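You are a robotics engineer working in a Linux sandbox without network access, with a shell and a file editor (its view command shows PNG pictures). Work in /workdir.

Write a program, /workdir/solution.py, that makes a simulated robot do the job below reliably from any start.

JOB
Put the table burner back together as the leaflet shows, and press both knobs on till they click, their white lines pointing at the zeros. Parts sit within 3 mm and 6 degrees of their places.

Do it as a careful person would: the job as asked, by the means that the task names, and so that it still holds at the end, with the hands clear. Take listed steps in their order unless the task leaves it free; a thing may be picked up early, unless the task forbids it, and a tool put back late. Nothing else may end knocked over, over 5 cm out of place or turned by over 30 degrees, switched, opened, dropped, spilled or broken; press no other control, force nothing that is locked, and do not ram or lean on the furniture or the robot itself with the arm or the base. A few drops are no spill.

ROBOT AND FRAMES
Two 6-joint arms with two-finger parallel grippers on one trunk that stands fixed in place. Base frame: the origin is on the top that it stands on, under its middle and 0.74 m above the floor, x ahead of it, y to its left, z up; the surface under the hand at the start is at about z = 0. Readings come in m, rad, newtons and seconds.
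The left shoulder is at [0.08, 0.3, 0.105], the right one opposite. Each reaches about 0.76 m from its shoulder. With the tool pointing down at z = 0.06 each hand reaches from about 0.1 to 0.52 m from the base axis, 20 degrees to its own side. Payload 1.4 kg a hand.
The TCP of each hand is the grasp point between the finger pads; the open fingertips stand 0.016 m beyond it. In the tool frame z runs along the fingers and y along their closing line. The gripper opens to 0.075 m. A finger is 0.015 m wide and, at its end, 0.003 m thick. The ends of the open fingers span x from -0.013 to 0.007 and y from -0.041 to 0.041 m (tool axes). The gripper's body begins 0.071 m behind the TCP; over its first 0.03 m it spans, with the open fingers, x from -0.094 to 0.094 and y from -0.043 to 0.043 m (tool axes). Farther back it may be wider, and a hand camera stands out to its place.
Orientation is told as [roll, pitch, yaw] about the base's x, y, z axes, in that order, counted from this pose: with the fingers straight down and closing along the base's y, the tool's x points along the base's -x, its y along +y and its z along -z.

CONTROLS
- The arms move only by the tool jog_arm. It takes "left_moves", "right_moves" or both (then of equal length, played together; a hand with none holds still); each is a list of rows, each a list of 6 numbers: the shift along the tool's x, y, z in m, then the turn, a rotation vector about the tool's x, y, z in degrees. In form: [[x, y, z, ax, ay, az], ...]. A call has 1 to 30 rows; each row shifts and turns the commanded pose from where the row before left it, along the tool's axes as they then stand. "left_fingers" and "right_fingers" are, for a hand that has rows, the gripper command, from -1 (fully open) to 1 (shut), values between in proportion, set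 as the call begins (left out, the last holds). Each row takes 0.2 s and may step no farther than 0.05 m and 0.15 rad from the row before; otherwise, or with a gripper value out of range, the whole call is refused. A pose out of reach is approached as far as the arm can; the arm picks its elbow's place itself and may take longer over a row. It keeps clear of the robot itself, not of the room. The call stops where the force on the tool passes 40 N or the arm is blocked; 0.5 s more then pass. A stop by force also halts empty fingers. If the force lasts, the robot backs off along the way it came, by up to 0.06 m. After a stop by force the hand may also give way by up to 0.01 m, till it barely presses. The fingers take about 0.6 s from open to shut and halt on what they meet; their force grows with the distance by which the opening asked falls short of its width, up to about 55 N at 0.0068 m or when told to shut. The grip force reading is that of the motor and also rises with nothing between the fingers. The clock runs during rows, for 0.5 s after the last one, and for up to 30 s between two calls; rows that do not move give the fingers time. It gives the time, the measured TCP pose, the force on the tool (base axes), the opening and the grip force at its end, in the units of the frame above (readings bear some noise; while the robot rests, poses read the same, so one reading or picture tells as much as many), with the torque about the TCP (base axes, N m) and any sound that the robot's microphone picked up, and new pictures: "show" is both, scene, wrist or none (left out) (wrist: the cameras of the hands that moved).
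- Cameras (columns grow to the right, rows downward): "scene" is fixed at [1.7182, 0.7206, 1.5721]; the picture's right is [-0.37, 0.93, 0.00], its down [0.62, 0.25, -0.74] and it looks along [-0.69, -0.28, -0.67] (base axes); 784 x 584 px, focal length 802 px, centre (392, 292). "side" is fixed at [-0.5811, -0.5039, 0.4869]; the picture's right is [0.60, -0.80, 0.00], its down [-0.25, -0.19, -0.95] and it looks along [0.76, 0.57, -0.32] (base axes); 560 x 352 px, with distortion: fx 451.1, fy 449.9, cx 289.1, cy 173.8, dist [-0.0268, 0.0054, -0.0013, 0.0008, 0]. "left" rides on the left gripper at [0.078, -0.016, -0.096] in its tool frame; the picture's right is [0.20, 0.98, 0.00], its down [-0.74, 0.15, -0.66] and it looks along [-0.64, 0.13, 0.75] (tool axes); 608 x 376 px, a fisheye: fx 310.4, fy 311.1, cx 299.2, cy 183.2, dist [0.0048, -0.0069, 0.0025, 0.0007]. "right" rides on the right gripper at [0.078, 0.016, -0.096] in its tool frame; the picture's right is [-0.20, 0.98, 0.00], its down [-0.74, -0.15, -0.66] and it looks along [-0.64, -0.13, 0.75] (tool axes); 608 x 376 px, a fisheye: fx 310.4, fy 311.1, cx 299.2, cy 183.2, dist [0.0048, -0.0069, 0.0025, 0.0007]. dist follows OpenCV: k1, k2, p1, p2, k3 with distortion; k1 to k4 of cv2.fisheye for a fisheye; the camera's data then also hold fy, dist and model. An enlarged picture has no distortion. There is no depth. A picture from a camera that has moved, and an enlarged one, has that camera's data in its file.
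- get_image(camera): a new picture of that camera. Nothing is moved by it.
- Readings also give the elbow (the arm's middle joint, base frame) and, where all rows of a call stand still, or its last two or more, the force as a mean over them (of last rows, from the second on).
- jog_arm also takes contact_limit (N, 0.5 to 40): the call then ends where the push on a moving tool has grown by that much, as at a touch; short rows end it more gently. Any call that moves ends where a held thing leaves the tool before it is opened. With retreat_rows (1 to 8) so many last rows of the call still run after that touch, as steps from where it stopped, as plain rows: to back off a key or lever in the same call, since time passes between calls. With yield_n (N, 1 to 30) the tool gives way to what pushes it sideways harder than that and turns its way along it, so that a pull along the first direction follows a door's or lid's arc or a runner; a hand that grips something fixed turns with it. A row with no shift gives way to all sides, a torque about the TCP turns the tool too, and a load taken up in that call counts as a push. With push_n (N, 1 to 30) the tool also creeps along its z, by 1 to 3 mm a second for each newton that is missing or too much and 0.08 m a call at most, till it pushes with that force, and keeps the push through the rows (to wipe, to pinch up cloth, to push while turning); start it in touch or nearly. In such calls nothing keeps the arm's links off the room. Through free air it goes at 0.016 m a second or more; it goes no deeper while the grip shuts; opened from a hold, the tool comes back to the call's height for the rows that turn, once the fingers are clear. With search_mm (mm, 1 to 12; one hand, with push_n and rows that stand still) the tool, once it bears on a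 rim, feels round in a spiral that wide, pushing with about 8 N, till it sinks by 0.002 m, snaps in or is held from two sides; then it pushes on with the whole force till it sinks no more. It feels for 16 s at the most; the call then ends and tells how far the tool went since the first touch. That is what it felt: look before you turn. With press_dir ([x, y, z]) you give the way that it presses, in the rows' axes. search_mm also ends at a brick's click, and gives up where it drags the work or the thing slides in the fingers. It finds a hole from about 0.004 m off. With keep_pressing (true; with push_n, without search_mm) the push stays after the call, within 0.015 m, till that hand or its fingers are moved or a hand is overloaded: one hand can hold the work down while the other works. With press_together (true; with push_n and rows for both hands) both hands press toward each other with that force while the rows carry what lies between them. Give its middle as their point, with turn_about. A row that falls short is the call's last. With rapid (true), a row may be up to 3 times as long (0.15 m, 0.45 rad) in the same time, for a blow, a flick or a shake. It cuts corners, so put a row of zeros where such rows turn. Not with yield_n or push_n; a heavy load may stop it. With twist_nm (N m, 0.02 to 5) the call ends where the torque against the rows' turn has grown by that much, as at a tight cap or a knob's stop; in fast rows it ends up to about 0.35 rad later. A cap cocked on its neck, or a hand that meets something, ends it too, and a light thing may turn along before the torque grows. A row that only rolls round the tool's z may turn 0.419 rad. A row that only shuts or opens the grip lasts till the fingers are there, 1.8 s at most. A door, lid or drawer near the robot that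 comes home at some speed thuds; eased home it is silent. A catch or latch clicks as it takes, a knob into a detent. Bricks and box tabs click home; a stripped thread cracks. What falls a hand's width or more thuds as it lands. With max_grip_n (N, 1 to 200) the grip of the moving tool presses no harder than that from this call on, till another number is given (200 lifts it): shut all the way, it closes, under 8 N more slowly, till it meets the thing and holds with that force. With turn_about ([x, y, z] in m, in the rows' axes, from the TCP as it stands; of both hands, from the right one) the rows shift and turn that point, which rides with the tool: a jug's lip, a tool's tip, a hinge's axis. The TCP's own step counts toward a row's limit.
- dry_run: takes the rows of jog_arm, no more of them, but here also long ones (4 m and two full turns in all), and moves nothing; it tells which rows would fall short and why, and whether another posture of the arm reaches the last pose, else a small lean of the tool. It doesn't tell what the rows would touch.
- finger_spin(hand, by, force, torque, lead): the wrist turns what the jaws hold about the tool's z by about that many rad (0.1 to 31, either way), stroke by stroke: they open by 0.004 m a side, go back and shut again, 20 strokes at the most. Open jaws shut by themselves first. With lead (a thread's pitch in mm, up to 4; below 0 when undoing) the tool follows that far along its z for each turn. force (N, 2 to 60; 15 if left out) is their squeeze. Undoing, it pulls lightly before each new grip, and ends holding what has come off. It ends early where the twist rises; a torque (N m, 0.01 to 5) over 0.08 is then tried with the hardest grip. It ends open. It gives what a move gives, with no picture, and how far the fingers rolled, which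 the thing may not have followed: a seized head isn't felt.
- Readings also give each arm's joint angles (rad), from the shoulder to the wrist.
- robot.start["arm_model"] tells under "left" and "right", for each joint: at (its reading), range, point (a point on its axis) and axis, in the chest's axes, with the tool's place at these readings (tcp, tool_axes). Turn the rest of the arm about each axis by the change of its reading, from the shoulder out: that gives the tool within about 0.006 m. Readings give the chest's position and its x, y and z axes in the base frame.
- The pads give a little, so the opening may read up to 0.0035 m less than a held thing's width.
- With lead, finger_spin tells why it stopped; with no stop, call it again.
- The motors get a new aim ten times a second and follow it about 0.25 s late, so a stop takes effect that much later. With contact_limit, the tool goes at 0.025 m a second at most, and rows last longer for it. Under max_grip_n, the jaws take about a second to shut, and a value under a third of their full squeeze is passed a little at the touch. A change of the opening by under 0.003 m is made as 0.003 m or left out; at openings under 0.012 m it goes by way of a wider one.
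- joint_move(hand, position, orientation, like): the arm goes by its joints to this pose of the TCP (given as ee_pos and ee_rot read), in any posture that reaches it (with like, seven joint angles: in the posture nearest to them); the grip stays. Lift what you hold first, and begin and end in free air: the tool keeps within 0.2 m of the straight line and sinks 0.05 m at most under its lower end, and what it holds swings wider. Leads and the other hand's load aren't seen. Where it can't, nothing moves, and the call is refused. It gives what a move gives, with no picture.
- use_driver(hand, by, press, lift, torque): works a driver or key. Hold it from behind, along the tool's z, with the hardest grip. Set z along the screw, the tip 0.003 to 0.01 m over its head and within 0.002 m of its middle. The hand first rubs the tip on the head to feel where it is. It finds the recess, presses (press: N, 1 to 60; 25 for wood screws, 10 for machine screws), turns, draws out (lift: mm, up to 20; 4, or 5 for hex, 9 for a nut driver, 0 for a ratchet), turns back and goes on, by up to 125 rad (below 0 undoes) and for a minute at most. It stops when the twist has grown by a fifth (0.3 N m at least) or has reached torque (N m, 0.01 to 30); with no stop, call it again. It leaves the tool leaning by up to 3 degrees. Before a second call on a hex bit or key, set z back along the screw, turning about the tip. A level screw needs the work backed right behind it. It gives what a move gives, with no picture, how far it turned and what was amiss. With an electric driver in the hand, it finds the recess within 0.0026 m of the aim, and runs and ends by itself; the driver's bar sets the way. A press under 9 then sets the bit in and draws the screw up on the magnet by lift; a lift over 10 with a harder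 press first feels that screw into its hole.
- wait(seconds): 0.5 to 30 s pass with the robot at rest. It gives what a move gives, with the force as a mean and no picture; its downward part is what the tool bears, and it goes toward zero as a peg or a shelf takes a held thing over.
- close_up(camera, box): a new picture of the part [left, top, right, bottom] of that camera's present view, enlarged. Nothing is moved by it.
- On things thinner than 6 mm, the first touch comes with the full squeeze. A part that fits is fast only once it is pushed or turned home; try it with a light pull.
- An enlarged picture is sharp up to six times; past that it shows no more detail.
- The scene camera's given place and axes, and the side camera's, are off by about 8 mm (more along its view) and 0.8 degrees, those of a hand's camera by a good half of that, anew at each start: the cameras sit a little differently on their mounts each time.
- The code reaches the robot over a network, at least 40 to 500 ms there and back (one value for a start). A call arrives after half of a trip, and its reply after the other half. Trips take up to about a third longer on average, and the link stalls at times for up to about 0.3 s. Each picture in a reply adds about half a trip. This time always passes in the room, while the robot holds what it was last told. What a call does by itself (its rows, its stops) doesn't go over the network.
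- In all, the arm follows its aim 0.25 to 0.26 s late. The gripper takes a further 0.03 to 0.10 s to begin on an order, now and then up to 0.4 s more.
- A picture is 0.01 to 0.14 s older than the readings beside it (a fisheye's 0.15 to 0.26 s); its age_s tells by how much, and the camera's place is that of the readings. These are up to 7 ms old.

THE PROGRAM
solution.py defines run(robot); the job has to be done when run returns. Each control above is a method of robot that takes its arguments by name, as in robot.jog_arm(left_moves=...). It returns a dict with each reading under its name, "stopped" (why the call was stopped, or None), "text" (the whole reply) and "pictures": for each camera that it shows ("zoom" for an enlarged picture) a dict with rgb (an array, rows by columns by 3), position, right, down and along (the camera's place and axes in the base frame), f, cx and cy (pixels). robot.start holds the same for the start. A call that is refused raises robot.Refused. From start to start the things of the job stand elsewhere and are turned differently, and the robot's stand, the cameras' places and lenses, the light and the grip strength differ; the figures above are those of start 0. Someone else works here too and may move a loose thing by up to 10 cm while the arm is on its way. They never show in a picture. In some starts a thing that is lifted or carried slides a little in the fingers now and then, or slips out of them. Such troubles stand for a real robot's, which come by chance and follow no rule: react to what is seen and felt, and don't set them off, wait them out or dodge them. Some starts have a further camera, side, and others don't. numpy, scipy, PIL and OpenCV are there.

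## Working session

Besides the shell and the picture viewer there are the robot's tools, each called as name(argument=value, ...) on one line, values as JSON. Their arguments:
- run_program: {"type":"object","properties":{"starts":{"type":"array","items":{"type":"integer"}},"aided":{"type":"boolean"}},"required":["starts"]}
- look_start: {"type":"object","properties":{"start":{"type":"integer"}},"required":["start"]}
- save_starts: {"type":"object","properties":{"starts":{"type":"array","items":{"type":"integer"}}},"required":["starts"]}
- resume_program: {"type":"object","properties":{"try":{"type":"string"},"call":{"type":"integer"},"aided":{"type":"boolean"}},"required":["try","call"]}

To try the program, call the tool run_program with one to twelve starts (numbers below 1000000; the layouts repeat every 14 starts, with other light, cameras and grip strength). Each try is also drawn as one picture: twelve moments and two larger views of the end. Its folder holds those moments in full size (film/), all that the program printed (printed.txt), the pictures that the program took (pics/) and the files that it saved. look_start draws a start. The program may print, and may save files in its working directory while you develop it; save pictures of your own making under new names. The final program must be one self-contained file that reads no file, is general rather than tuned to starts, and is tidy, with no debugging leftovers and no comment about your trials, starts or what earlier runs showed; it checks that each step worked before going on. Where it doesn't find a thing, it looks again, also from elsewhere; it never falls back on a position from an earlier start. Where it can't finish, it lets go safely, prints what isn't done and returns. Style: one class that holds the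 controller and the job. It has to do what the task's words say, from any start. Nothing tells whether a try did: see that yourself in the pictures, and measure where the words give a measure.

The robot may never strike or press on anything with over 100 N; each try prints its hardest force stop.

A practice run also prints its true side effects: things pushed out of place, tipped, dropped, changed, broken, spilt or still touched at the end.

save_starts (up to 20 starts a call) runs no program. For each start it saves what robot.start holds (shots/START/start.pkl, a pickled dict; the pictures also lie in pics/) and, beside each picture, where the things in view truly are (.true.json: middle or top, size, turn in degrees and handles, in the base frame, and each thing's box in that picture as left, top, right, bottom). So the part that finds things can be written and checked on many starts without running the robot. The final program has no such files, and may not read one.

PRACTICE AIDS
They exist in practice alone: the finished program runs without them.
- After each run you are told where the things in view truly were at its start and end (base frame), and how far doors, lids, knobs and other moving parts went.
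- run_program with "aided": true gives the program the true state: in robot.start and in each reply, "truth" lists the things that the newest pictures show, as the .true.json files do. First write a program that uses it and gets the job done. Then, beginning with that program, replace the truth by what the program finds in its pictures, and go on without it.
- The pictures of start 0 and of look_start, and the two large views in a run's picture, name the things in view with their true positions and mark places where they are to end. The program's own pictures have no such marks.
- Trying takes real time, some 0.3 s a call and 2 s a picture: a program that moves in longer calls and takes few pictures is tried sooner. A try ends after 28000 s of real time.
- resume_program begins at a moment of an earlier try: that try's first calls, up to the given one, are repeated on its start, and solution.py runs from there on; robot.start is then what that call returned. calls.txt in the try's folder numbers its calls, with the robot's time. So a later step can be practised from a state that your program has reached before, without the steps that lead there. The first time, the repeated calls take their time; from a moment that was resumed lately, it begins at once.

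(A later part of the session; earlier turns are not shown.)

```bash
cd /workdir; cat src/d_fit.py src/e_find.py
```

```text
# ---------------------------------------------------------------- fitting shapes to pictures

def visible_edges(view, model, frame, screens=()):
    """Points and tangents (camera frame) of a shape's edges that the picture can show."""
    eye = inverse(frame)[:3, 3]
    toward = (eye - model.points) * [1, 1, 0]
    away = np.linalg.norm(toward, axis=1, keepdims=True) + 1e-9
    radius = model.limbs[:, None]
    ratio = np.minimum(np.abs(radius) / away, 1)
    points = model.points + (np.abs(radius) * ratio * toward
                             + radius * np.sqrt(1 - ratio ** 2) * np.cross(UP, toward)) / away
    seen = ~blocked(model, points, eye)
    points, tangents = carry(frame, points[seen]), model.tangents[seen] @ frame[:3, :3].T
    seen = in_sight(view, points, screens)
    return points[seen], tangents[seen]


def in_sight(view, points, screens=()):
    """Which points (camera frame) are in the picture and hidden by neither hand nor screens."""
    pixels = project(view, points)
    seen = inside(view, pixels) & (points[:, 2] > 0.02) & (sample(view.mask, pixels) == 0)
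    for solid, frame in screens:
        local = inverse(frame)
        seen[seen] = ~blocked(solid, carry(local, points[seen]), local[:3, 3])
    return seen


def pixel_slopes(view, points, normals, pivot):
    """How far each edge moves along its normal per unit of twist about the pivot frame."""
    moved = project(view, points + 1e-5 * pivot[:3, :3].T[:, None]) - project(view, points)
    shift = (moved * normals).sum(-1).T / 1e-5
    return np.c_[shift, np.cross(carry(inverse(pivot), points), shift)]


def match_peaks(offsets, strengths, expected, width):
    """For each expected offset, the best peak nearby and its weight."""
    weights = strengths * np.exp(-0.5 * np.minimum(((offsets - expected[..., None]) / width) ** 2, 40))
    best = weights.argmax(-1)
    return offsets[np.arange(len(offsets)), best], weights.max(-1)


def fit_shape(view, model, guess, spread, pivot=None, screens=(), draws=600):
    """Pose (camera frame) near the guess at which a shape's edges lie on the picture's.

    Spread holds the guess's standard errors along and about the axes of the pivot frame. The result
    has the score (0 to 1), the number of edge points seen and the picture's information on the twist.
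    """
    pivot = guess if pivot is None else pivot
    spread = np.asarray(spread, float)
    prior = np.diag(spread ** -2.0)
    local = inverse(pivot) @ guess
    twist = np.zeros(6)
    result = Record(pose=guess, score=0.0, count=0, info=np.zeros((6, 6)))
    for widths in ((4, 3, 2, 1.5), (2.5, 1.8, 1.3, 1), (1.2, 1, 1)):
        moved = pivot @ twist_pose(twist)
        points, tangents = visible_edges(view, model, moved @ local, screens)
        if len(points) < 12:
            return result
        pixels, normals = edge_normals(view, points, tangents)
        slopes = pixel_slopes(view, points, normals, moved)
        doubt = np.percentile(np.linalg.norm(slopes * spread, axis=1), 80) if draws else 0
        offsets, strengths = edge_peaks(view, pixels, normals, int(min(6 + 2.5 * doubt, 70)))
        strengths *= sample(view.mask, pixels[:, None] + offsets[..., None] * normals[:, None]) == 0
        order = np.argsort(-strengths, axis=1)[:, :8 if draws else 4]
        offsets, strengths = (np.take_along_axis(a, order, 1).astype(np.float32) for a in (offsets, strengths))
        steps = np.zeros((1, 6))
        if draws:
            drawn = np.random.default_rng(0).normal(size=(draws, 6)) * spread
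            thin = slice(None, None, 1 + len(points) // 120)
            merit = match_peaks(offsets[thin], strengths[thin], (drawn @ slopes[thin].T).astype(np.float32),
                                float(max(2.0, doubt / 4)))[1].sum(1)
            steps, draws = np.r_[steps, drawn[np.argsort(-merit)[:24]]], 0
        for width in np.repeat(widths, 2):
            found, weights = match_peaks(offsets, strengths, steps @ slopes.T, width)
            weighted = slopes.T * weights[:, None] / (1 + width ** 2)
            info = weighted @ slopes
            steps = np.linalg.solve(info + prior, weighted @ found[..., None] - prior @ twist[:, None])[..., 0]
        weights = match_peaks(offsets, strengths, steps @ slopes.T, widths[-1])[1]
        best = np.argmax(weights.sum(1) - 0.5 * (((twist + steps) / spread) ** 2).sum(1))
        twist = pose_twist(twist_pose(twist) @ twist_pose(steps[best]))
    return Record(pose=pivot @ twist_pose(twist) @ local, score=weights[best].mean(), count=len(points),
                  info=info[best])


# ---------------------------------------------------------------- finding things

CELL = 1.5 * MM
GROUND_CELL = 4 * MM
GROUND = np.dstack(np.meshgrid(np.arange(0.06, 0.72, GROUND_CELL), np.arange(-0.84, 0.84, GROUND_CELL), 0))


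def has_tint(rgb, tint):
    red, green, blue = np.moveaxis(rgb.astype(np.float32) + 8, -1, 0)
    is_red = (red > 1.35 * green) & (red - green > 2.5 * (green - blue))
    is_yellow = (green > 1.45 * blue) & (red > green) & ~is_red
    return {"red": is_red, "yellow": is_yellow, "grey": ~(is_red | is_yellow | (blue > 1.3 * red))}[tint]


def plane_ahead(view, height):
    """A level frame in the middle of what a camera sees at this height."""
    ahead = view.camera[:3, 2] * [1, 1, 0]
    x, y, _ = view.camera[:3, 3] + 0.22 * ahead / np.linalg.norm(ahead)
    return pose((x, y, height))


def plan_view(view, plane, half=0.3, cell=CELL):
    """The picture laid on a frame's ground plane: the cells' places, their pixels and which are seen."""
    steps = np.arange(-half, half, cell)
    places = carry(plane, np.dstack(np.meshgrid(steps, steps, 0)))
    points = carry(inverse(view.camera), places)
    seen = in_sight(view, points.reshape(-1, 3)).reshape(len(steps), -1)
    return places, project(view, points), seen


def strongest(response, count, floor, apart=15):
    peaks = np.argwhere((response == cv2.dilate(response, np.ones((apart, apart)))) & (response > floor))
    return [tuple(peak) for peak in peaks[np.argsort(-response[tuple(peaks.T)])[:count]]]


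def correlate(image, offsets, values):
    """For every cell, the mean of the image at the offsets (in cells), weighted by the values."""
    half = int(np.abs(offsets[:, :2]).max()) + 1
    kernel = np.zeros((2 * half + 1, 2 * half + 1), np.float32)
    column, row = np.round(offsets[:, :2]).astype(int).T + half
    np.add.at(kernel, (row, column), values / len(offsets))
    return cv2.filter2D(image.astype(np.float32), -1, kernel, borderType=cv2.BORDER_CONSTANT)


def propose(view, kind, plane, half=0.3, cell=CELL):
    """Rough poses, each with its strength, at which a part of this kind may stand on a plane."""
    places, pixels, seen = plan_view(view, plane @ pose(UP * kind.top), half, cell)
    tone = sample(view.tone, pixels)
    gradient = cv2.Sobel(tone, -1, 1, 0) + 1j * cv2.Sobel(tone, -1, 0, 1)
    field = (gradient ** 2).sum(-1)
    field = seen * field / (np.abs(field) + 0.5)
    field = [cv2.GaussianBlur(part, (0, 0), 0.8) for part in (field.real, field.imag)]
    tinted = has_tint(sample(view.rgb, pixels), kind.tint)
    level = (np.abs(kind.shape.points[:, 2] - kind.top) < 0.2 * MM) & (kind.shape.tangents[:, 2] == 0)
    yaws = np.arange(0, kind.period, cell / 0.024) if kind is SUPPORT else [0.0]
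    responses = []
    for yaw in yaws:
        frame = level_pose((0, 0, 0), yaw)
        points = carry(frame, kind.shape.points[level]) / cell
        across = -(carry(frame, kind.shape.tangents[level]) @ [1, 1j, 0]) ** 2
        outline = correlate(field[0], points, across.real) + correlate(field[1], points, across.imag)
        if kind is KNOB:
            outline = 0.5 * outline + correlate(tinted, 0.8 * points, 0.4) - correlate(tinted, 1.5 * points, 0.8)
        responses.append(outline * correlate(tinted, carry(frame, kind.face) / cell, 1.0) ** 2)
    best = np.argmax(responses, axis=0)
    response = np.max(responses, axis=0) * (np.linalg.norm(places - view.camera[:3, 3], axis=-1) < 0.44)
    return [(response[peak], pose(places[peak], plane[:3, :3]) @ level_pose(-UP * kind.top, yaws[best[peak]]))
            for peak in strongest(response, 5, 0.1)]


def colours_at(view, points, screens=()):
    return sample(view.rgb, project(view, points[in_sight(view, points, screens)]))


def has_its_colour(view, part, screens=()):
    face = colours_at(view, carry(inverse(view.camera) @ part.pose, part.kind.face), screens)
    return len(face) > 3 and has_tint(face, part.kind.tint).mean() > 0.5


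def right_way_round(view, kind, frame):
    """Whether a knob at this pose (camera frame) has its white line at the right end; other parts always pass."""
    if kind is not KNOB:
        return True
    stripe = shape(line((0, 6, 24.6), (0, 15, 24.6), 1)).points
    white, plain = (np.log(colours_at(view, carry(frame, stripe * [1, end, 1])) + 20.0) @ [-1, 2, 0] for end in (1, -1))
    return min(len(white), len(plain)) < 3 or white.mean() > plain.mean() + 0.1


def sight(view, kind, guess, spread, screens=(), any_yaw=False):
    """The best fit of a part near a guessed pose, with both poses in the base frame."""
    yaws = np.arange(12) * 30 * DEG if any_yaw and kind is KNOB else [0.0]
    spread = np.r_[spread[:5], 12 * DEG if len(yaws) > 1 else 1e-3 if kind.round else spread[5]]
    fits = [fit_shape(view, kind.shape, inverse(view.camera) @ guess @ level_pose((0, 0, 0), yaw), spread,
                      screens=screens) for yaw in yaws]
    for fit in fits:
        fit.score *= right_way_round(view, kind, fit.pose) * min(1, fit.count / (0.2 * len(kind.shape.points)))
    best = max(fits, key=lambda fit: fit.score)
    return Record(kind=kind, pose=view.camera @ best.pose, score=best.score, merit=(best.score - 0.3) * best.count)


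def shows(view, kind, frame, screens=()):
    """Whether most of a part at this pose would be in the picture."""
    return in_sight(view, carry(inverse(view.camera) @ frame, kind.hull), screens).mean() > 0.55


def clutter(view, part):
    """How much of the ground around a part, or of a cap's smooth top, is crossed by edges."""
    frame = inverse(view.camera) @ part.pose
    pixels = project(view, carry(frame, part.kind.shape.points))
    normals = np.array([heading(angle)[:2] for angle in np.arange(0, 360, 6) * DEG])
    outline = pixels[np.argmax(pixels @ normals.T, axis=0)]
    scale = view.focal[0] * MM / np.linalg.norm(frame[:3, 3])
    shares = []
    for margin in (7, -11) if "cap" in part.kind.name else (7,):
        probes = outline + margin * scale * normals
        seen = inside(view, probes) & (sample(view.mask, probes) == 0)
        edges = edge_peaks(view, probes, normals, int(3 * scale) + 1)[1].max(1) > 0.5
        shares.append(edges[seen].mean() if seen.mean() > 0.3 else 1.0)
    return max(shares)


def find_parts(view, screens=(), known=()):
    """The parts that stand upright and clear on a tray or the table."""
    guesses = [(kind, guess) for kind in KINDS for _, guess in propose(view, kind, plane_ahead(view, TRAY_FLOOR))]
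    found = [sight(view, kind, guess, spread_of((3, 3, 2), (0.5, 0.5, 2.5)), screens, any_yaw=True)
             for kind, guess in guesses + [(part.kind, part.pose) for part in known]
             if shows(view, kind, guess, screens)]
    return [part for part in found if part.score > 0.45 and has_its_colour(view, part, screens)
            and part.score - 0.5 * clutter(view, part) > 0.3]


def find_strayed(view, kind, screens=(), known=()):
    """The best fits of a part, other than the known ones, that lies under the hand at any height and slant."""
    def possible(frame):
        return (-15 * MM < carry(frame, kind.hull)[:, 2].min() < 0.11
                and all(distance(frame, other) > 20 * MM for other in known))

    tool = view.camera @ view.tool
    middle = tool[:3, 3] + tool[:3, 2] * (40 * MM - tool[2, 3]) / tool[2, 2]
    step = 13 if kind.radius > 50 * MM else 19
    slants = [heading(way) * slant * DEG for slant in range(0, 6 * step, step) for way in
              np.linspace(0, 2 * np.pi, 1 + int(360 / step * np.sin(slant * DEG)), endpoint=False)]
    planes = [pose(middle, turn(slant)) @ pose(UP * offset * MM) for slant in slants for offset in range(-80, 81, 20)]
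    guesses = [guess for plane in planes if (inverse(plane) @ view.camera)[2, 3] > 80 * MM
               for guess in propose(view, kind, plane, 0.11 + kind.radius, CELL + kind.radius / 60)
               if possible(guess[1])]
    found = [sight(view, kind, guess, spread_of((4, 4, 7), (6, 6, 4)), screens, any_yaw=True)
             for _, guess in sorted(guesses, key=lambda guess: -guess[0])[:40]]
    found = [part for part in found if possible(part.pose) and has_its_colour(view, part, screens)]
    return sorted(found, key=lambda part: -part.merit)[:4]


def find_trays(views):
    """The poses of the blue trays, one on each side."""
    votes, weights = np.zeros((2, *GROUND.shape[:2]))
    for view in views:
        points = carry(inverse(view.camera), GROUND + UP * 12 * MM)
        weight = view.ground * np.linalg.norm(points, axis=-1) ** -6
        blueness = sample(view.tone, project(view, points)) @ [-1, 0, 1]
        votes += weight * np.clip(10 * blueness - 1, -1, 1)
        weights += weight
    blue = votes / np.maximum(weights, 1)
    offsets = np.array(list(product(range(-60, 61), range(-60, 61), [0])))
    yaws = np.arange(-90, 90, 1.5) * DEG
    responses = []
    for yaw in yaws:
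        beyond = (np.abs(offsets @ turn(UP * yaw))[:, :2] * GROUND_CELL - TRAY_HALF).max(1)
        near = beyond < 25 * MM
        responses.append(correlate(blue, offsets[near], np.clip(-beyond[near] / GROUND_CELL, -1, 1)))
    best = np.argmax(responses, axis=0)
    return [level_pose(GROUND[peak], yaws[best[peak]]) for peak in strongest(np.max(responses, axis=0), 2, 0.3, 101)]


def find_bare_ground(views, trays, corners):
    """A map of the ground's height on the trays' floors and on the bare table between trays and corners."""
    bare, patch = np.zeros(GROUND.shape[:2], bool), np.ones((5, 5), np.uint8)
    for view in views:
        tone = sample(view.tone, project(view, carry(inverse(view.camera), GROUND)))
        even = cv2.morphologyEx(tone, cv2.MORPH_GRADIENT, patch).max(-1) < 0.2
        bare |= even & (cv2.erode(view.ground.astype(np.uint8), patch) > 0)
    corners = np.vstack([corners, *(carry(tray, TRAY.points) for tray in trays)])
    between = cv2.fillConvexPoly(np.zeros(bare.shape, np.uint8), cv2.convexHull(ground_cells(corners).astype(int)), 1)
    heights = np.where(bare & (between > 0), 0, np.nan).astype(np.float32)
    for tray in trays:
        beyond = (np.abs(carry(inverse(tray), GROUND))[..., :2] - TRAY_HALF).max(-1)
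        heights[beyond < 6 * MM] = np.nan
        heights[beyond < -12 * MM] = TRAY_FLOOR
    return heights


def ground_cells(points):
    return (points - GROUND[0, 0])[..., :2] / GROUND_CELL


def dark_spots(view):
    """Places (base frame) of small dark spots on an even ground at the height of the burner's top."""
    places, pixels, seen = plan_view(view, plane_ahead(view, BURNER_TOP))
    tone = sample(view.tone, pixels).mean(-1)
    core = cv2.GaussianBlur(tone, (0, 0), 1.5)
    rim = np.zeros((23, 23), np.uint8)
    cv2.circle(rim, (11, 11), 10, 1)
    darkness = (cv2.erode(core, rim) - core) * seen
    return np.array([places[peak] for peak in strongest(darkness, 24, 0.25, 13)]).reshape(-1, 3)


def find_burner(view, model, screens=()):
    """The best fit of the burner (camera frame), found by the pattern of its holes and spindles."""
    spots = dark_spots(view)
    marks = np.array([(*mark, 50) for mark in LEG_HOLES + list(SPINDLES.values())]) * MM
    seen, known = spots @ [1, 1j, 0], marks @ [1, 1j, 0]
    matches = {}
    for (a, b), (i, j) in product(combinations(range(len(seen)), 2), permutations(range(len(known)), 2)):
        scale = (seen[b] - seen[a]) / (known[j] - known[i])
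        if 0.8 < abs(scale) < 1.25 and abs(known[j] - known[i]) > 0.1:
            gaps = np.abs((seen[a] + scale * (known - known[i]))[:, None] - seen)
            pairs = tuple((mark, gaps[mark].argmin()) for mark in np.flatnonzero(gaps.min(1) < 12 * MM))
            if len(pairs) >= 4:
                origin = seen[a] - scale * known[i]
                matches[pairs] = level_pose((origin.real, origin.imag, 0), np.angle(scale))
    best = Record(score=0.0, count=0)
    for pairs in sorted(matches, key=len, reverse=True)[:10]:
        mark, spot = np.array(pairs).T
        guess = inverse(view.camera) @ matches[pairs]
        pixels = project(view, carry(inverse(view.camera), spots[spot]))
        twist = least_squares(
            lambda twist: np.r_[(project(view, carry(guess @ twist_pose(twist), marks[mark])) - pixels).ravel(),
                                twist / [0.05, 0.05, 0.015, 0.04, 0.04, 0.2]],
            np.zeros(6), loss="soft_l1").x
        fit = fit_shape(view, model, guess @ twist_pose(twist), spread_of(1.5, 0.8), screens=screens)
        if fit.count > 150 and fit.score > best.score:
            best = fit
    return best


def fit_fingers(view, tool, opening):
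    """The fit of the tool (camera frame) by the outline of its fingers."""
    corners = finger_corners(opening) / MM
    ridges = [line(finger[k, c], finger[k + 1, c], 1) for finger in corners for k in range(5) for c in range(5)]
    tips = [line(finger[k, c - 1], finger[k, c], 0.3) for finger in corners for k in (0, 1) for c in range(5)]
    edges = join(*ridges, *tips).edges
    bare = Record(**{**vars(view), "mask": np.zeros(view.rgb.shape[:2], np.uint8)})
    for doubt in (5 * MM, 2 * MM):
        pixels, normals = edge_normals(view, carry(tool, edges[:, :3] * MM), edges[:, 3:6] @ tool[:3, :3].T)
        mask = hand_mask(view, tool, opening, 0)
        outer = (sample(mask, pixels + 1.8 * normals) < 128) | (sample(mask, pixels - 1.8 * normals) < 128)
        fit = fit_shape(bare, shape(Record(edges=edges[outer])), tool, [doubt] * 3 + [0.03 * DEG] * 3, draws=3000)
        tool = fit.pose
    return fit
```

```bash
cd /workdir; cat src/f_arm.py src/g_move.py
```

```text
# ---------------------------------------------------------------- arm kinematics

JOINTS = [0, 1, 3, 4, 5, 6]
# Standard errors of what an arm's readings don't tell: each joint's offset and give, the twist of
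# the arm's foot, the lasting twist of its tool and the play that changes with posture and load.
PLAY = spread_of(0.8, 0.2)
ARM_DOUBT = np.r_[np.array([1, 1, 1, 2.5, 2.5, 1.5]) * DEG, [0.005] * 6,
                  spread_of(6, 0.6), spread_of(1.2, 0.5), PLAY]


def make_arm(start, hand):
    model, chest = start["arm_model"][hand], pose(start["chest position"], np.transpose(start["chest axes"]))
    points = carry(chest, np.array(model["point"])[JOINTS])
    axes = np.array(model["axis"])[JOINTS] @ chest[:3, :3].T
    axes /= np.linalg.norm(axes, axis=1, keepdims=True)
    home = chest @ pose(model["tcp"], Rotation.from_matrix(np.transpose(model["tool_axes"])).as_matrix())
    wrist = points[5] + axes[5] * ((points[4] - points[5]) @ axes[5])
    arm = Record(hand=hand, side=np.sign(points[0, 1]), points=points, axes=axes, home=home,
                 at=np.array(model["at"])[JOINTS], limits=np.array(model["range"])[JOINTS],
                 foot=points[0] * [1, 1, 0], wrist=carry(inverse(home), wrist),
                 shoulder=np.linalg.norm((points[1] - points[0])[:2]),
                 links=np.linalg.norm(np.diff([*points[1:4], wrist], axis=0), axis=1))
    arm.home_angles, ways = link_angles(arm, home)
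    arm.signs = np.sign((ways * axes).sum(1))
    return arm


def link_angles(arm, tool):
    """The angles between the links that put the tool at a pose, and the axes they are counted about."""
    wrist, pointing = carry(tool, arm.wrist) - arm.foot, tool[:3, 2]
    azimuth = np.arctan2(wrist[1], wrist[0])
    out, side = heading(azimuth), heading(azimuth + np.pi / 2)
    lean = np.arctan2(pointing @ out, -pointing[2])
    fifth = out * np.cos(lean) + UP * np.sin(lean)
    upper, fore, last = arm.links
    ahead = wrist @ out - last * np.sin(lean) - arm.shoulder
    above = wrist[2] + last * np.cos(lean) - arm.points[1, 2]
    span, slope = np.hypot(ahead, above), np.arctan2(ahead, above)
    first = slope - np.arccos(np.clip((upper ** 2 + span ** 2 - fore ** 2) / (2 * upper * span), -1, 1))
    second = slope + np.arccos(np.clip((fore ** 2 + span ** 2 - upper ** 2) / (2 * fore * span), -1, 1))
    roll = np.arctan2(fifth @ tool[:3, 1], -fifth @ tool[:3, 0])
    angles = [azimuth, first, second - first, -lean - second, np.arcsin(pointing @ side), roll]
    return np.array(angles), np.array([UP, side, side, side, fifth, pointing])


def joints_of(arm, tool):
    return arm.at + arm.signs * (link_angles(arm, tool)[0] - arm.home_angles)


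def tool_of(arm, joints):
    result = arm.home
    for point, axis, angle in zip(arm.points[::-1], arm.axes[::-1], (joints - arm.at)[::-1]):
        axes = turn(axis * angle)
        result = pose(point - axes @ point, axes) @ result
    return result


def true_tool(arm, errors, joints):
    """Where the tool truly is at these joint readings."""
    bent = joints + errors[:6] + errors[6:12] * (joints - arm.at)
    return twist_pose(errors[12:18]) @ tool_of(arm, bent) @ twist_pose(errors[18:24] + errors[24:])


def joint_readings(arm, errors, tool):
    """The joint readings at which the tool truly has this pose."""
    foot, tip = twist_pose(errors[12:18]), twist_pose(errors[18:24] + errors[24:])
    bent = joints_of(arm, inverse(foot) @ tool @ inverse(tip))
    return arm.at + (bent - errors[:6] - arm.at) / (1 + errors[6:12])


def stance_pose(arm, azimuth, radius, height, lean=0.0, aside=0.0, roll=0.0):
    """A tool pose given about the arm's foot; lean tips the fingers outward."""
    axes = turn(UP * azimuth) @ turn([0, -lean, 0]) @ turn([aside, 0, 0]) @ turn(UP * roll) @ TOOL_DOWN
    return pose(arm.foot + heading(azimuth) * radius + UP * height, axes)


def stance_of(arm, tool):
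    x, y, z = tool[:3, 3] - arm.foot
    azimuth = np.arctan2(y, x)
    pitch, aside, roll = Rotation.from_matrix(turn(-UP * azimuth) @ tool[:3, :3] @ TOOL_DOWN).as_euler("YXZ")
    return np.array([azimuth, np.hypot(x, y), z, -pitch, aside, roll])


def ease(arm, joints):
    """Roughly how many radians a posture has to spare; below zero the arm can't take it.

    The hand counts as balls (camera, palm, fingertips and the ends of the fingers' rail) that have to
    clear the arm's own upper arm and flared foot, and the other arm.
    """
    azimuth, pitch, bend = (arm.home_angles + arm.signs * (joints - arm.at))[:3]
    room = min(np.minimum(joints - arm.limits[:, 0], arm.limits[:, 1] - joints).min() - 0.02,
               0.5 * (bend - 0.3), 85 * DEG + azimuth * arm.side)
    if room <= 0:
        return room
    balls = MM * np.array([(77, -18 * arm.side, -131, 70), (-21, 0, -64, 99), (0, 30, -5, 53), (0, -30, -5, 53),
                           (-90, 40, -80, 70), (-90, -40, -80, 70)])
    middles = carry(tool_of(arm, joints), balls[:, :3]) - arm.foot
    x, y, z = middles.T
    upper = heading(azimuth) * np.sin(pitch) + UP * np.cos(pitch)
    offsets = middles - heading(azimuth) * arm.shoulder - UP * arm.points[1, 2]
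    gaps = [np.linalg.norm(offsets - np.outer(np.maximum(offsets @ upper, 0), upper), axis=1),
            np.linalg.norm(np.maximum([np.abs(x), np.abs(y) - 0.086 + 0.6 * z, z - 0.1], 0), axis=0),
            np.hypot(x, y + 2 * arm.foot[1]) - 45 * MM]
    return min(room, 8 * (gaps - balls[:, 3]).min())


def hand_points(arm, opening):
    """Points on the hand's surface, in the tool frame."""
    fingers = zoom(finger_corners(opening)[:, :, [0, 1, 2, 3, 4, 0]], (1, 19 / 7, 16 / 6, 1), order=1)
    palm = [(x, y, -56) for x in range(-90, 11, 10) for y in range(-50, 51, 10)]
    motors = [(-80, y, z) for y in (-25, 25) for z in (-100, -140)] + [(-110, 0, -170)]
    housing = (95, -20 * arm.side, -115) + 28 * np.vstack([np.eye(3), -np.eye(3), [[0.6, 0, 0.8]]])
    return np.vstack([fingers.reshape(-1, 3), np.vstack([palm, motors, housing]) * MM])


def drawn_back(tool, length):
    """A tool pose moved as nearly upward as the fingers can slide past what lies between them."""
    way = UP - tool[2, 1] * tool[:3, 1]
    return shifted(tool, way / np.linalg.norm(way) * length)


def backed(tool, length):
    """A tool pose moved back along its fingers."""
    return tool @ pose((0, 0, -length))


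# ---------------------------------------------------------------- the job

FULL_OPENING = 75 * MM
SLIT = 14 * MM
GOOD_BURNER = 0.5
GOOD_PART = 0.47
POLE = shape(cylinder(55, 0, 600))
PATIENCE = 16
# Stances to look from: azimuth toward the arm's own side, radius, lean and roll. The surveys cover
# the table between the arms and the trays, the sweeps what is left.
SURVEYS = [(-70, 0.21, 0, 0), (-5, 0.28, 4, 40), (25, 0.26, 0, 0), (15, 0.28, 4, -40), (15, 0.24, 0, -75)]
SWEEPS = [(-70, 0.2, 0, 45), (-60, 0.3, 8, -75), (-40, 0.3, 8, -75), (30, 0.3, 8, 75), (70, 0.2, 0, 45),
          (80, 0.3, 8, 75)]


class BurnerJob:
    """Puts the table burner together with both arms, guided by the cameras on the hands.

    A Kalman filter holds the burner's place and the errors of both arms, and every picture of the
    burner refines it. Tool poses are meant as true poses unless they are called read.
    """

    def __init__(self, robot):
        self.robot, self.reading = robot, robot.start
        self.arms = [make_arm(robot.start, hand) for hand in ("left", "right")]
        self.doubt = np.diag(np.r_[1, 1, 3, ARM_DOUBT, ARM_DOUBT] ** 2)
        self.state = np.zeros(len(self.doubt))
        for arm, errors in zip(self.arms, np.arange(3, len(self.state)).reshape(2, -1)):
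            arm.errors, arm.play = errors, errors[-6:]
            arm.lens = make_view(robot.start["pictures"][arm.hand])
            arm.mount, arm.mount_error = inverse(self.read_tool(arm)) @ arm.lens.read, np.eye(4)
            arm.load, arm.grip, arm.hold = None, None, None
            arm.calibrated, arm.parked = False, False
        self.loose, self.fitted, self.unchecked, self.missing = [], [], [], []
        self.surveys, self.trays, self.mishaps = [], [], []
        self.back = max(self.read_tool(arm)[0, 3] for arm in self.arms) + 0.06

    # ------------------------------------------------------------ moving

    def read_tool(self, arm):
        axes = Rotation.from_euler("xyz", self.reading[f"{arm.hand}_ee_rot"]).as_matrix()
        return pose(self.reading[f"{arm.hand}_ee_pos"], axes @ TOOL_DOWN)

    def tool(self, arm):
        return true_tool(arm, self.state[arm.errors], joints_of(arm, self.read_tool(arm)))

    def opening(self, arm):
        return self.reading[f"{arm.hand}_opening"]

    def spare(self, arm, tool):
        return ease(arm, joint_readings(arm, self.state[arm.errors], tool))

    def jog(self, arm, rows, opening=None, **options):
        """Runs rows, and tells whether they ran to their end."""
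        if opening is not None:
            options[f"{arm.hand}_fingers"] = float(np.clip(1 - 2 * opening / FULL_OPENING, -1, 1))
        self.reading = self.robot.jog_arm(**{f"{arm.hand}_moves": np.array(rows).tolist()}, **options)
        if arm.load and "left the tool" in self.reading["text"]:
            self.lose(arm)
        return not self.reading["stopped"] and "out of reach" not in self.reading["text"]

    def lose(self, arm):
        """Notes where a part fell, and that it may have knocked what is fitted."""
        part, arm.load = arm.load, None
        part.pose = self.tool(arm) @ arm.hold
        self.unchecked = [other for other in self.uppermost() if distance(other.pose, part.pose) < 0.2]
        self.miss(part, f"slipped out of the {arm.hand} hand")

    def set_fingers(self, arm, opening):
        self.jog(arm, np.zeros((2, 6)), opening)

    def follow(self, arm, path, stride=30 * MM, **options):
        """Takes the tool through a list of poses, and tells whether it got to the end."""
        stations = [self.read_tool(arm)]
        for tool in path:
            here = stations[-1]
            twist = pose_twist(inverse(here) @ tool_of(arm, joint_readings(arm, self.state[arm.errors], tool)))
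            count = 1 + int(max(np.linalg.norm(twist[:3]) / stride, np.linalg.norm(twist[3:]) / 0.14))
            stations += [here @ twist_pose(twist * (k + 1) / count) for k in range(count)]
        rows = [pose_twist(inverse(a) @ b) / [1, 1, 1, DEG, DEG, DEG] for a, b in zip(stations, stations[1:])]
        return all(self.jog(arm, rows[k:k + 30], **options) for k in range(0, len(rows), 30))

    def settle(self, arm, tool, within=0.7 * MM):
        """Brings the tool to rest at a pose in free air nearby."""
        for _ in range(3):
            if not self.follow(arm, [tool, tool], 15 * MM) or distance(self.tool(arm), tool) < within:
                break

    def lower(self, arm, tool):
        """Sinks gently to a pose, and gives the height that is left where something bears the tool."""
        for _ in range(4):
            before = self.tool(arm)[2, 3]
            if self.follow(arm, [tool], 5 * MM, contact_limit=9) or before - self.tool(arm)[2, 3] < 1 * MM:
                break
        return self.tool(arm)[2, 3] - tool[2, 3]

    def outline(self, arm, opening):
        """Points on the hand and on what it holds, in the tool frame."""
        held = carry(arm.hold, arm.load.kind.hull) if arm.load else np.zeros((0, 3))
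        return np.vstack([hand_points(arm, opening), held])

    def gap(self, points, ignored=None):
        """How far each point is from the things about, and from the leaflet that leans back behind them."""
        leaflet = self.back + 15 * MM + 0.4 * points[:, 2] - points[:, 0]
        return np.min([leaflet] + [clearance(solid, frame, points) for solid, frame in self.things(ignored)], axis=0)

    def raised(self, arm, stance, outline, level):
        """The pose nearest a stance that the arm can take with the whole outline above a level, or None."""
        for lean in sorted(range(-15, 40, 3), key=abs):
            tool = stance_pose(arm, *stance[:3], stance[3] + lean * DEG, *stance[4:])
            tool = shifted(tool, UP * max(0, level - carry(tool, outline)[:, 2].min()))
            if self.spare(arm, tool) > 0:
                return tool
        return None

    def route(self, arm, goal, outline):
        """The lowest clear way to a pose: the poses up, those across and those down."""
        def climb(tool, level):
            levels = np.arange(level, carry(tool, outline)[:, 2].min(), -12 * MM)[::-1]
            return [self.raised(arm, stance_of(arm, tool), outline, z) for z in levels]

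        start = self.tool(arm)
        first, last = stance_of(arm, start), stance_of(arm, goal)
        shares = np.linspace(0, 1, 3 + int(max(np.abs(last - first) / [0.07, 0.025, 0.025, 0.1, 0.1, 0.12])))
        best = Record(gap=-np.inf)
        detours = ((0, 0), (0, 0.8), (0.25, 0.8))
        for level, early, detour in product(np.arange(0.08, 0.15, 0.015), (0, 0.3, -0.3), detours):
            stances = first + shares[:, None] * (last - first)
            stances[:, :2] += np.outer(np.sin(np.pi * shares), detour) * ((0, 0.27) - stances[:, :2])
            stances[:, 5] += early * np.sin(np.pi * shares) * (last[5] - first[5])
            way = Record(up=climb(start, level), down=climb(goal, level)[::-1] + [goal],
                         across=[self.raised(arm, stance, outline, level) for stance in stances])
            if all(tool is not None for tool in way.up + way.across + way.down):
                way.gap = self.gap(np.vstack([carry(tool, outline) for tool in way.across])).min()
                best = max(best, way, key=lambda way: way.gap)
            if best.gap > 17 * MM:
                break
        if best.gap <= 0:
            raise RuntimeError(f"the {arm.hand} hand has no clear way")
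        return best

    def travel(self, arm, goal, opening=None):
        """Takes the tool over the work to a pose, after the other hand has made way."""
        if goal is None:
            raise RuntimeError(f"the {arm.hand} hand doesn't reach")
        for other in without(self.arms, arm):
            self.park(other)
        self.go(arm, goal, opening)

    def go(self, arm, goal, opening=None):
        arm.parked = False
        self.loosen(arm)
        for _ in range(3):
            way = self.route(arm, goal, self.outline(arm, max(self.opening(arm), opening or 0)))
            if (self.follow(arm, way.up) and self.follow(arm, way.across[1:], opening=opening)
                    and self.follow(arm, way.down + [goal])) or distance(self.tool(arm), goal) < 5 * MM:
                return
        raise RuntimeError(f"the {arm.hand} hand was held up on its way")

    def park(self, arm):
        if not arm.parked:
            self.go(arm, stance_pose(arm, 40 * DEG * arm.side, 0.23, 0.155))
            arm.parked = True
```

```bash
cd /workdir; cat src/h_sense.py
```

```text
    # ------------------------------------------------------------ seeing

    def burner(self, state=None):
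        x, y, yaw = (self.state if state is None else state)[:3]
        return level_pose((x, y, 0), yaw)

    def assembly(self, ignored=None):
        """The burner's shape, with the solids of the parts fitted so far."""
        pieces = [(BURNER, np.zeros(3))] + [(part.kind.shape, part.seat[:3, 3])
                                            for part in self.fitted if part is not ignored]
        return Record(**{
            **vars(BURNER), "extent": BURNER.extent + UP * 35 * MM,
            "tubes": np.vstack([solid.tubes + [x, y, 0, 0, z, z] for solid, (x, y, z) in pieces]),
            "boxes": np.vstack([solid.boxes + np.r_[place, place] for solid, place in pieces])})

    def things(self, ignored=None):
        """Shapes and poses of everything known to stand on the table."""
        burner = [(self.assembly(ignored), self.burner())] if self.state[:2].any() else []
        return [(POLE, np.eye(4)), *burner,
                *[(part.kind.shape, part.pose) for part in self.loose if part is not ignored]]

    def screens(self, view, ignored=None):
        return [(solid, inverse(view.camera) @ frame) for solid, frame in self.things(ignored)]

    def uppermost(self):
        """The part fitted last on each socket."""
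        return list({tuple(part.seat[:2, 3]): part for part in self.fitted if part.kind is not KNOB}.values())

    def loosen(self, arm):
        """Forgets the play of an arm whose posture or load changes."""
        self.state[arm.play] = self.doubt[arm.play] = self.doubt[:, arm.play] = 0
        self.doubt[arm.play, arm.play] = PLAY ** 2

    def look(self, arm, points=None):
        """A picture from a hand's camera, enlarged around the points if they leave room for that."""
        half = np.inf
        if points is not None:
            pixels = project(arm.lens, carry(inverse(self.tool(arm) @ arm.mount_error @ arm.mount), points))
            middle, half = (pixels.min(0) + pixels.max(0)) / 2, max(120, np.ptp(pixels, axis=0).max() / 2 + 25)
        if half < 200 and inside(arm.lens, middle, 20):
            box = np.r_[np.maximum(middle - half, 0), np.minimum(middle + half, arm.lens.rgb.shape[1::-1])]
            picture = self.robot.close_up(camera=arm.hand, box=box.astype(int).tolist())["pictures"]["zoom"]
        else:
            picture = self.robot.get_image(camera=arm.hand)["pictures"][arm.hand]
        view = make_view(picture)
        view.arm, view.opening, view.joints = arm, self.opening(arm), joints_of(arm, self.read_tool(arm))
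        view.mount = pose(arm.mount[:3, 3], (inverse(self.read_tool(arm)) @ view.read)[:3, :3])
        return self.locate(view)

    def locate(self, view):
        """Gives a view its camera's pose and the mask of the hand, by what is known now."""
        view.tool = inverse(view.arm.mount_error @ view.mount)
        view.camera = true_tool(view.arm, self.state[view.arm.errors], view.joints) @ inverse(view.tool)
        view.mask = hand_mask(view, view.tool, view.opening)
        return view

    def sight_burner(self, view):
        """Refines the filter by a picture, and tells whether the burner was seen in it."""
        def predicted(state):
            return inverse(true_tool(arm, state[arm.errors], view.joints)) @ self.burner(state)

        def slopes_at(state):
            back = inverse(predicted(state))
            return np.transpose([pose_twist(predicted(state + 1e-6 * unit) @ back) / 1e-6
                                 for unit in np.eye(len(state))])

        arm, model = view.arm, self.assembly()
        screens = [(arm.load.kind.shape, view.tool @ arm.hold)] if arm.load else []
        self.doubt[arm.play, arm.play] += (PLAY / 2) ** 2
        self.doubt[:3, :3] += np.diag([0.2 * MM, 0.2 * MM, 0.05 * DEG]) ** 2
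        slopes = slopes_at(self.state)
        spread = np.minimum(1.5 * np.sqrt(np.diag(slopes @ self.doubt @ slopes.T)), spread_of(10, 3))
        fit = fit_shape(view, model, view.tool @ predicted(self.state), spread, view.tool, screens)
        if fit.score < GOOD_BURNER or fit.count < 40:
            found = find_burner(view, model, screens)
            if found.score < GOOD_BURNER:
                return False
            fit = fit_shape(view, model, found.pose, spread_of(2, 1), view.tool, screens)
            seen = view.camera @ fit.pose
            if np.any(np.abs(pose_twist(inverse(self.burner()) @ seen)) > 3 * spread):
                self.state[:3] = *seen[:2, 3], yaw_of(seen)
                self.doubt[:3, :3] += np.eye(3)
        state, info = self.state, fit.info / 4
        for _ in range(3):
            slopes = slopes_at(state)
            miss = pose_twist(inverse(view.tool) @ fit.pose @ inverse(predicted(state)))
            gain = self.doubt @ slopes.T @ np.linalg.solve(info @ slopes @ self.doubt @ slopes.T + np.eye(6), info)
            state = self.state + gain @ (miss + slopes @ (state - self.state))
        doubt = self.doubt - gain @ slopes @ self.doubt
        self.state, self.doubt = state, (doubt + doubt.T) / 2
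        self.locate(view)
        return True

    def seek_burner(self, arm):
        """The first view that shows the burner, and its rough pose."""
        for (radius, lean), azimuth in product(((0.2, 0), (0.32, 12)), (-45, -20, -70)):
            self.travel(arm, stance_pose(arm, azimuth * DEG * arm.side, radius, 0.155, lean * DEG), SLIT)
            view = self.look(arm)
            found = find_burner(view, BURNER)
            if found.score > GOOD_BURNER:
                return view, view.camera @ found.pose
        raise RuntimeError("the burner wasn't found")

    def calibrate(self, arm):
        """Learns from views of the burner and of the fingers where an arm truly is."""
        view, seen = self.seek_burner(arm)
        if not self.state[:2].any():
            self.state[:3] = *seen[:2, 3], yaw_of(seen)
        middle = np.clip(seen[:3, 3], arm.foot + (0.24, -0.34, 0.125), arm.foot + (0.32, 0.34, 0.125))
        azimuth = stance_of(arm, pose(middle))[0]
        views, shifts = [view], []
        for lean, roll in ((0, 0), (8, 75), (24, 0), (8, -75)):
            place = pose(middle - heading(azimuth + roll * DEG) * (0.07 + lean / 600))
            stance = np.r_[stance_of(arm, place)[:3], lean * DEG, 0, roll * DEG]
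            self.travel(arm, self.raised(arm, stance, self.outline(arm, 0.06), 0.105), 0.06)
            views.append(self.look(arm))
            zoom = self.look(arm, carry(self.tool(arm), finger_corners(0.06)[:, :5].reshape(-1, 3)))
            fit = fit_fingers(zoom, zoom.tool, zoom.opening)
            if fit.score > 0.55:
                shifts.append((inverse(fit.pose) @ zoom.tool)[:3, 3])
        if not shifts:
            raise RuntimeError(f"the {arm.hand} camera doesn't make out its fingers")
        arm.mount_error = pose(np.median(shifts, axis=0))
        count = 0
        for view in views:
            self.loosen(arm)
            count += self.sight_burner(self.locate(view))
        if count < 3:
            raise RuntimeError(f"the {arm.hand} camera doesn't make out the burner")
        for view in views:
            self.keep(view)
        for stance in SURVEYS:
            self.survey(self.take_stance(arm, *stance))
        self.trays, arm.calibrated = find_trays(self.surveys), True

    def keep(self, view):
        """Keeps a view for mapping the ground, with the cells of the ground that it shows."""
        points = carry(inverse(view.camera), GROUND)
        view.ground = np.linalg.norm(points, axis=-1) < 0.5
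        view.ground[view.ground] = in_sight(view, points[view.ground], self.screens(view)[:2])
        self.surveys.append(view)

    def survey(self, arm):
        """Updates the loose parts by a picture; a part counts as sure once it has been seen from two places."""
        view = self.look(arm)
        self.keep(view)
        standing = [part for part in self.loose if tilt_of(part.pose) < 1 * DEG]
        for found in sorted(find_parts(view, self.screens(view)[:2], standing), key=lambda part: part.merit):
            found.pose, found.eye = levelled(found.pose, 45 * DEG), view.camera
            rivals = self.rivals(found)
            twins = [part for part in rivals if part.kind is found.kind]
            found.sure = any(part.sure or (distance(part.eye, found.eye) > 50 * MM
                                           and distance(part.pose, found.pose) < 15 * MM) for part in twins)
            if not without(rivals, *standing) and all(part.merit < found.merit for part in without(rivals, *twins)):
                self.note(found)
        return view

    def rivals(self, part):
        """The loose parts that can't be there if this one is; there is room under a pan support."""
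        return [other for other in self.loose if distance(other.pose, part.pose) < 35 * MM
                and (other.kind is SUPPORT) == (part.kind is SUPPORT)]

    def nearer_arm(self, frame):
        return min(self.arms, key=lambda arm: distance(frame, pose(arm.foot)))

    def note(self, part):
        """Enters a part within reach as loose; the leaflet has to stand behind the burner and every sure part."""
        if distance(part.pose, pose(self.nearer_arm(part.pose).foot)) > 0.62:
            return
        self.loose = without(self.loose, *self.rivals(part)) + [part]
        if part.sure:
            points = np.vstack([carry(part.pose, part.kind.hull), carry(self.burner(), BURNER.points)])
            self.back = max(self.back, points[:, 0].max())

    def miss(self, part, reason):
        """Gives up what is known of a part, so that it will be looked for."""
        self.loose, self.fitted = without(self.loose, part), without(self.fitted, part)
        self.missing.append(part)
        raise RuntimeError(f"the {part.kind.name} {reason}")

    def take_stance(self, arm, azimuth, radius, lean, roll):
        self.travel(arm, stance_pose(arm, azimuth * DEG * arm.side, radius, 0.16 + lean * MM, lean * DEG,
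                                     roll=roll * DEG * arm.side), SLIT)
        return arm

    def overlooks(self, frame):
        """Takes the nearer hand to one view of a place after the other."""
        arm = self.nearer_arm(frame)
        azimuth, radius = stance_of(arm, pose(frame[:3, 3], TOOL_DOWN))[:2]
        for roll in (0, 70, -70):
            stance = (azimuth, np.interp(radius, (0.23, 0.36, 0.6), (0.21, 0.34, 0.45)), 0.15, 0, 0, roll * DEG)
            self.travel(arm, self.raised(arm, stance, self.outline(arm, FULL_OPENING), 0.135), FULL_OPENING)
            yield arm

    def outlooks(self, kind, lost):
        """Takes the hands to one view after the other, first of where a part of this kind was glimpsed or lost."""
        for stances, arm in product((SURVEYS, SWEEPS) if lost else (SWEEPS, SURVEYS), self.arms):
            for stance in stances:
                for part in [part for part in self.loose if part.kind is kind and not part.sure] + lost:
                    with suppress(RuntimeError):
                        yield from self.overlooks(part.pose)
                    self.loose = without(self.loose, part)
                lost = []
                with suppress(RuntimeError):
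                    yield self.take_stance(arm, *stance)

    def stock(self, kind, count):
        """That many loose parts of a kind, searched for if they aren't known."""
        def known():
            return sorted((part for part in self.loose if part.kind is kind and part.sure),
                          key=lambda part: -part.merit)

        lost = [part for part in self.missing if part.kind is kind][-1:]
        outlooks, views = self.outlooks(kind, lost), []
        while len(known()) < count:
            arm = next(outlooks, None)
            if arm is None:
                self.missing.insert(0, Record(kind=kind, pose=self.burner()))
                raise RuntimeError(f"a {kind.name} wasn't found")
            views.append(self.survey(arm))
            if lost and len(known()) < count:
                self.seek_strayed(kind, views[-3:])
        return known()[:count]

    def seek_strayed(self, kind, views):
        """Notes a part that lies askew or among other things, if the last view and another agree on it."""
        known = [part.pose for part in self.loose + self.fitted if part.kind is kind]
        views[-1].strayed = find_strayed(views[-1], kind, self.screens(views[-1]), known)
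        agreed = []
        for view, other in permutations(views, 2):
            for part in view.strayed:
                again = sight(other, kind, part.pose, spread_of(3, 3), self.screens(other))
                if min(part.score, again.score) > GOOD_PART and distance(part.pose, again.pose) < 10 * MM:
                    agreed.append(Record(kind=kind, pose=part.pose, merit=part.merit + again.merit, sure=True))
        if agreed:
            self.note(max(agreed, key=lambda part: part.merit))

    def look_at_seat(self, arm, kind, seat):
        """A picture of a seat, of the burner around it and of what the hand holds."""
        around = carry(self.burner() @ seat, [(50 * MM * a, 50 * MM * b, 0) for a in SIGNS for b in SIGNS])
        around[:, 2] = BURNER_TOP
        part = self.tool(arm) @ arm.hold if arm.load else self.burner() @ seat
        return self.look(arm, np.vstack([around, carry(part, kind.hull)]))

    def sight_load(self, view):
        """Measures how a hand holds its part, and tells whether the part was seen."""
        arm, kind = view.arm, view.arm.load.kind
        fits = [fit_shape(view, kind.shape, view.tool @ arm.hold, spread, view.tool, draws=draws)
                for spread, draws in ((spread_of(2, 2.5), 600), (spread_of(5, 9), 3000))]
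        fit = fits[int(fits[1].score > fits[0].score + 0.05)]
        if fit.score > GOOD_PART and right_way_round(view, kind, fit.pose):
            arm.hold = inverse(view.tool) @ fit.pose
            return True
        if self.opening(arm) < 0.2 * MM:
            self.lose(arm)
        return False
```

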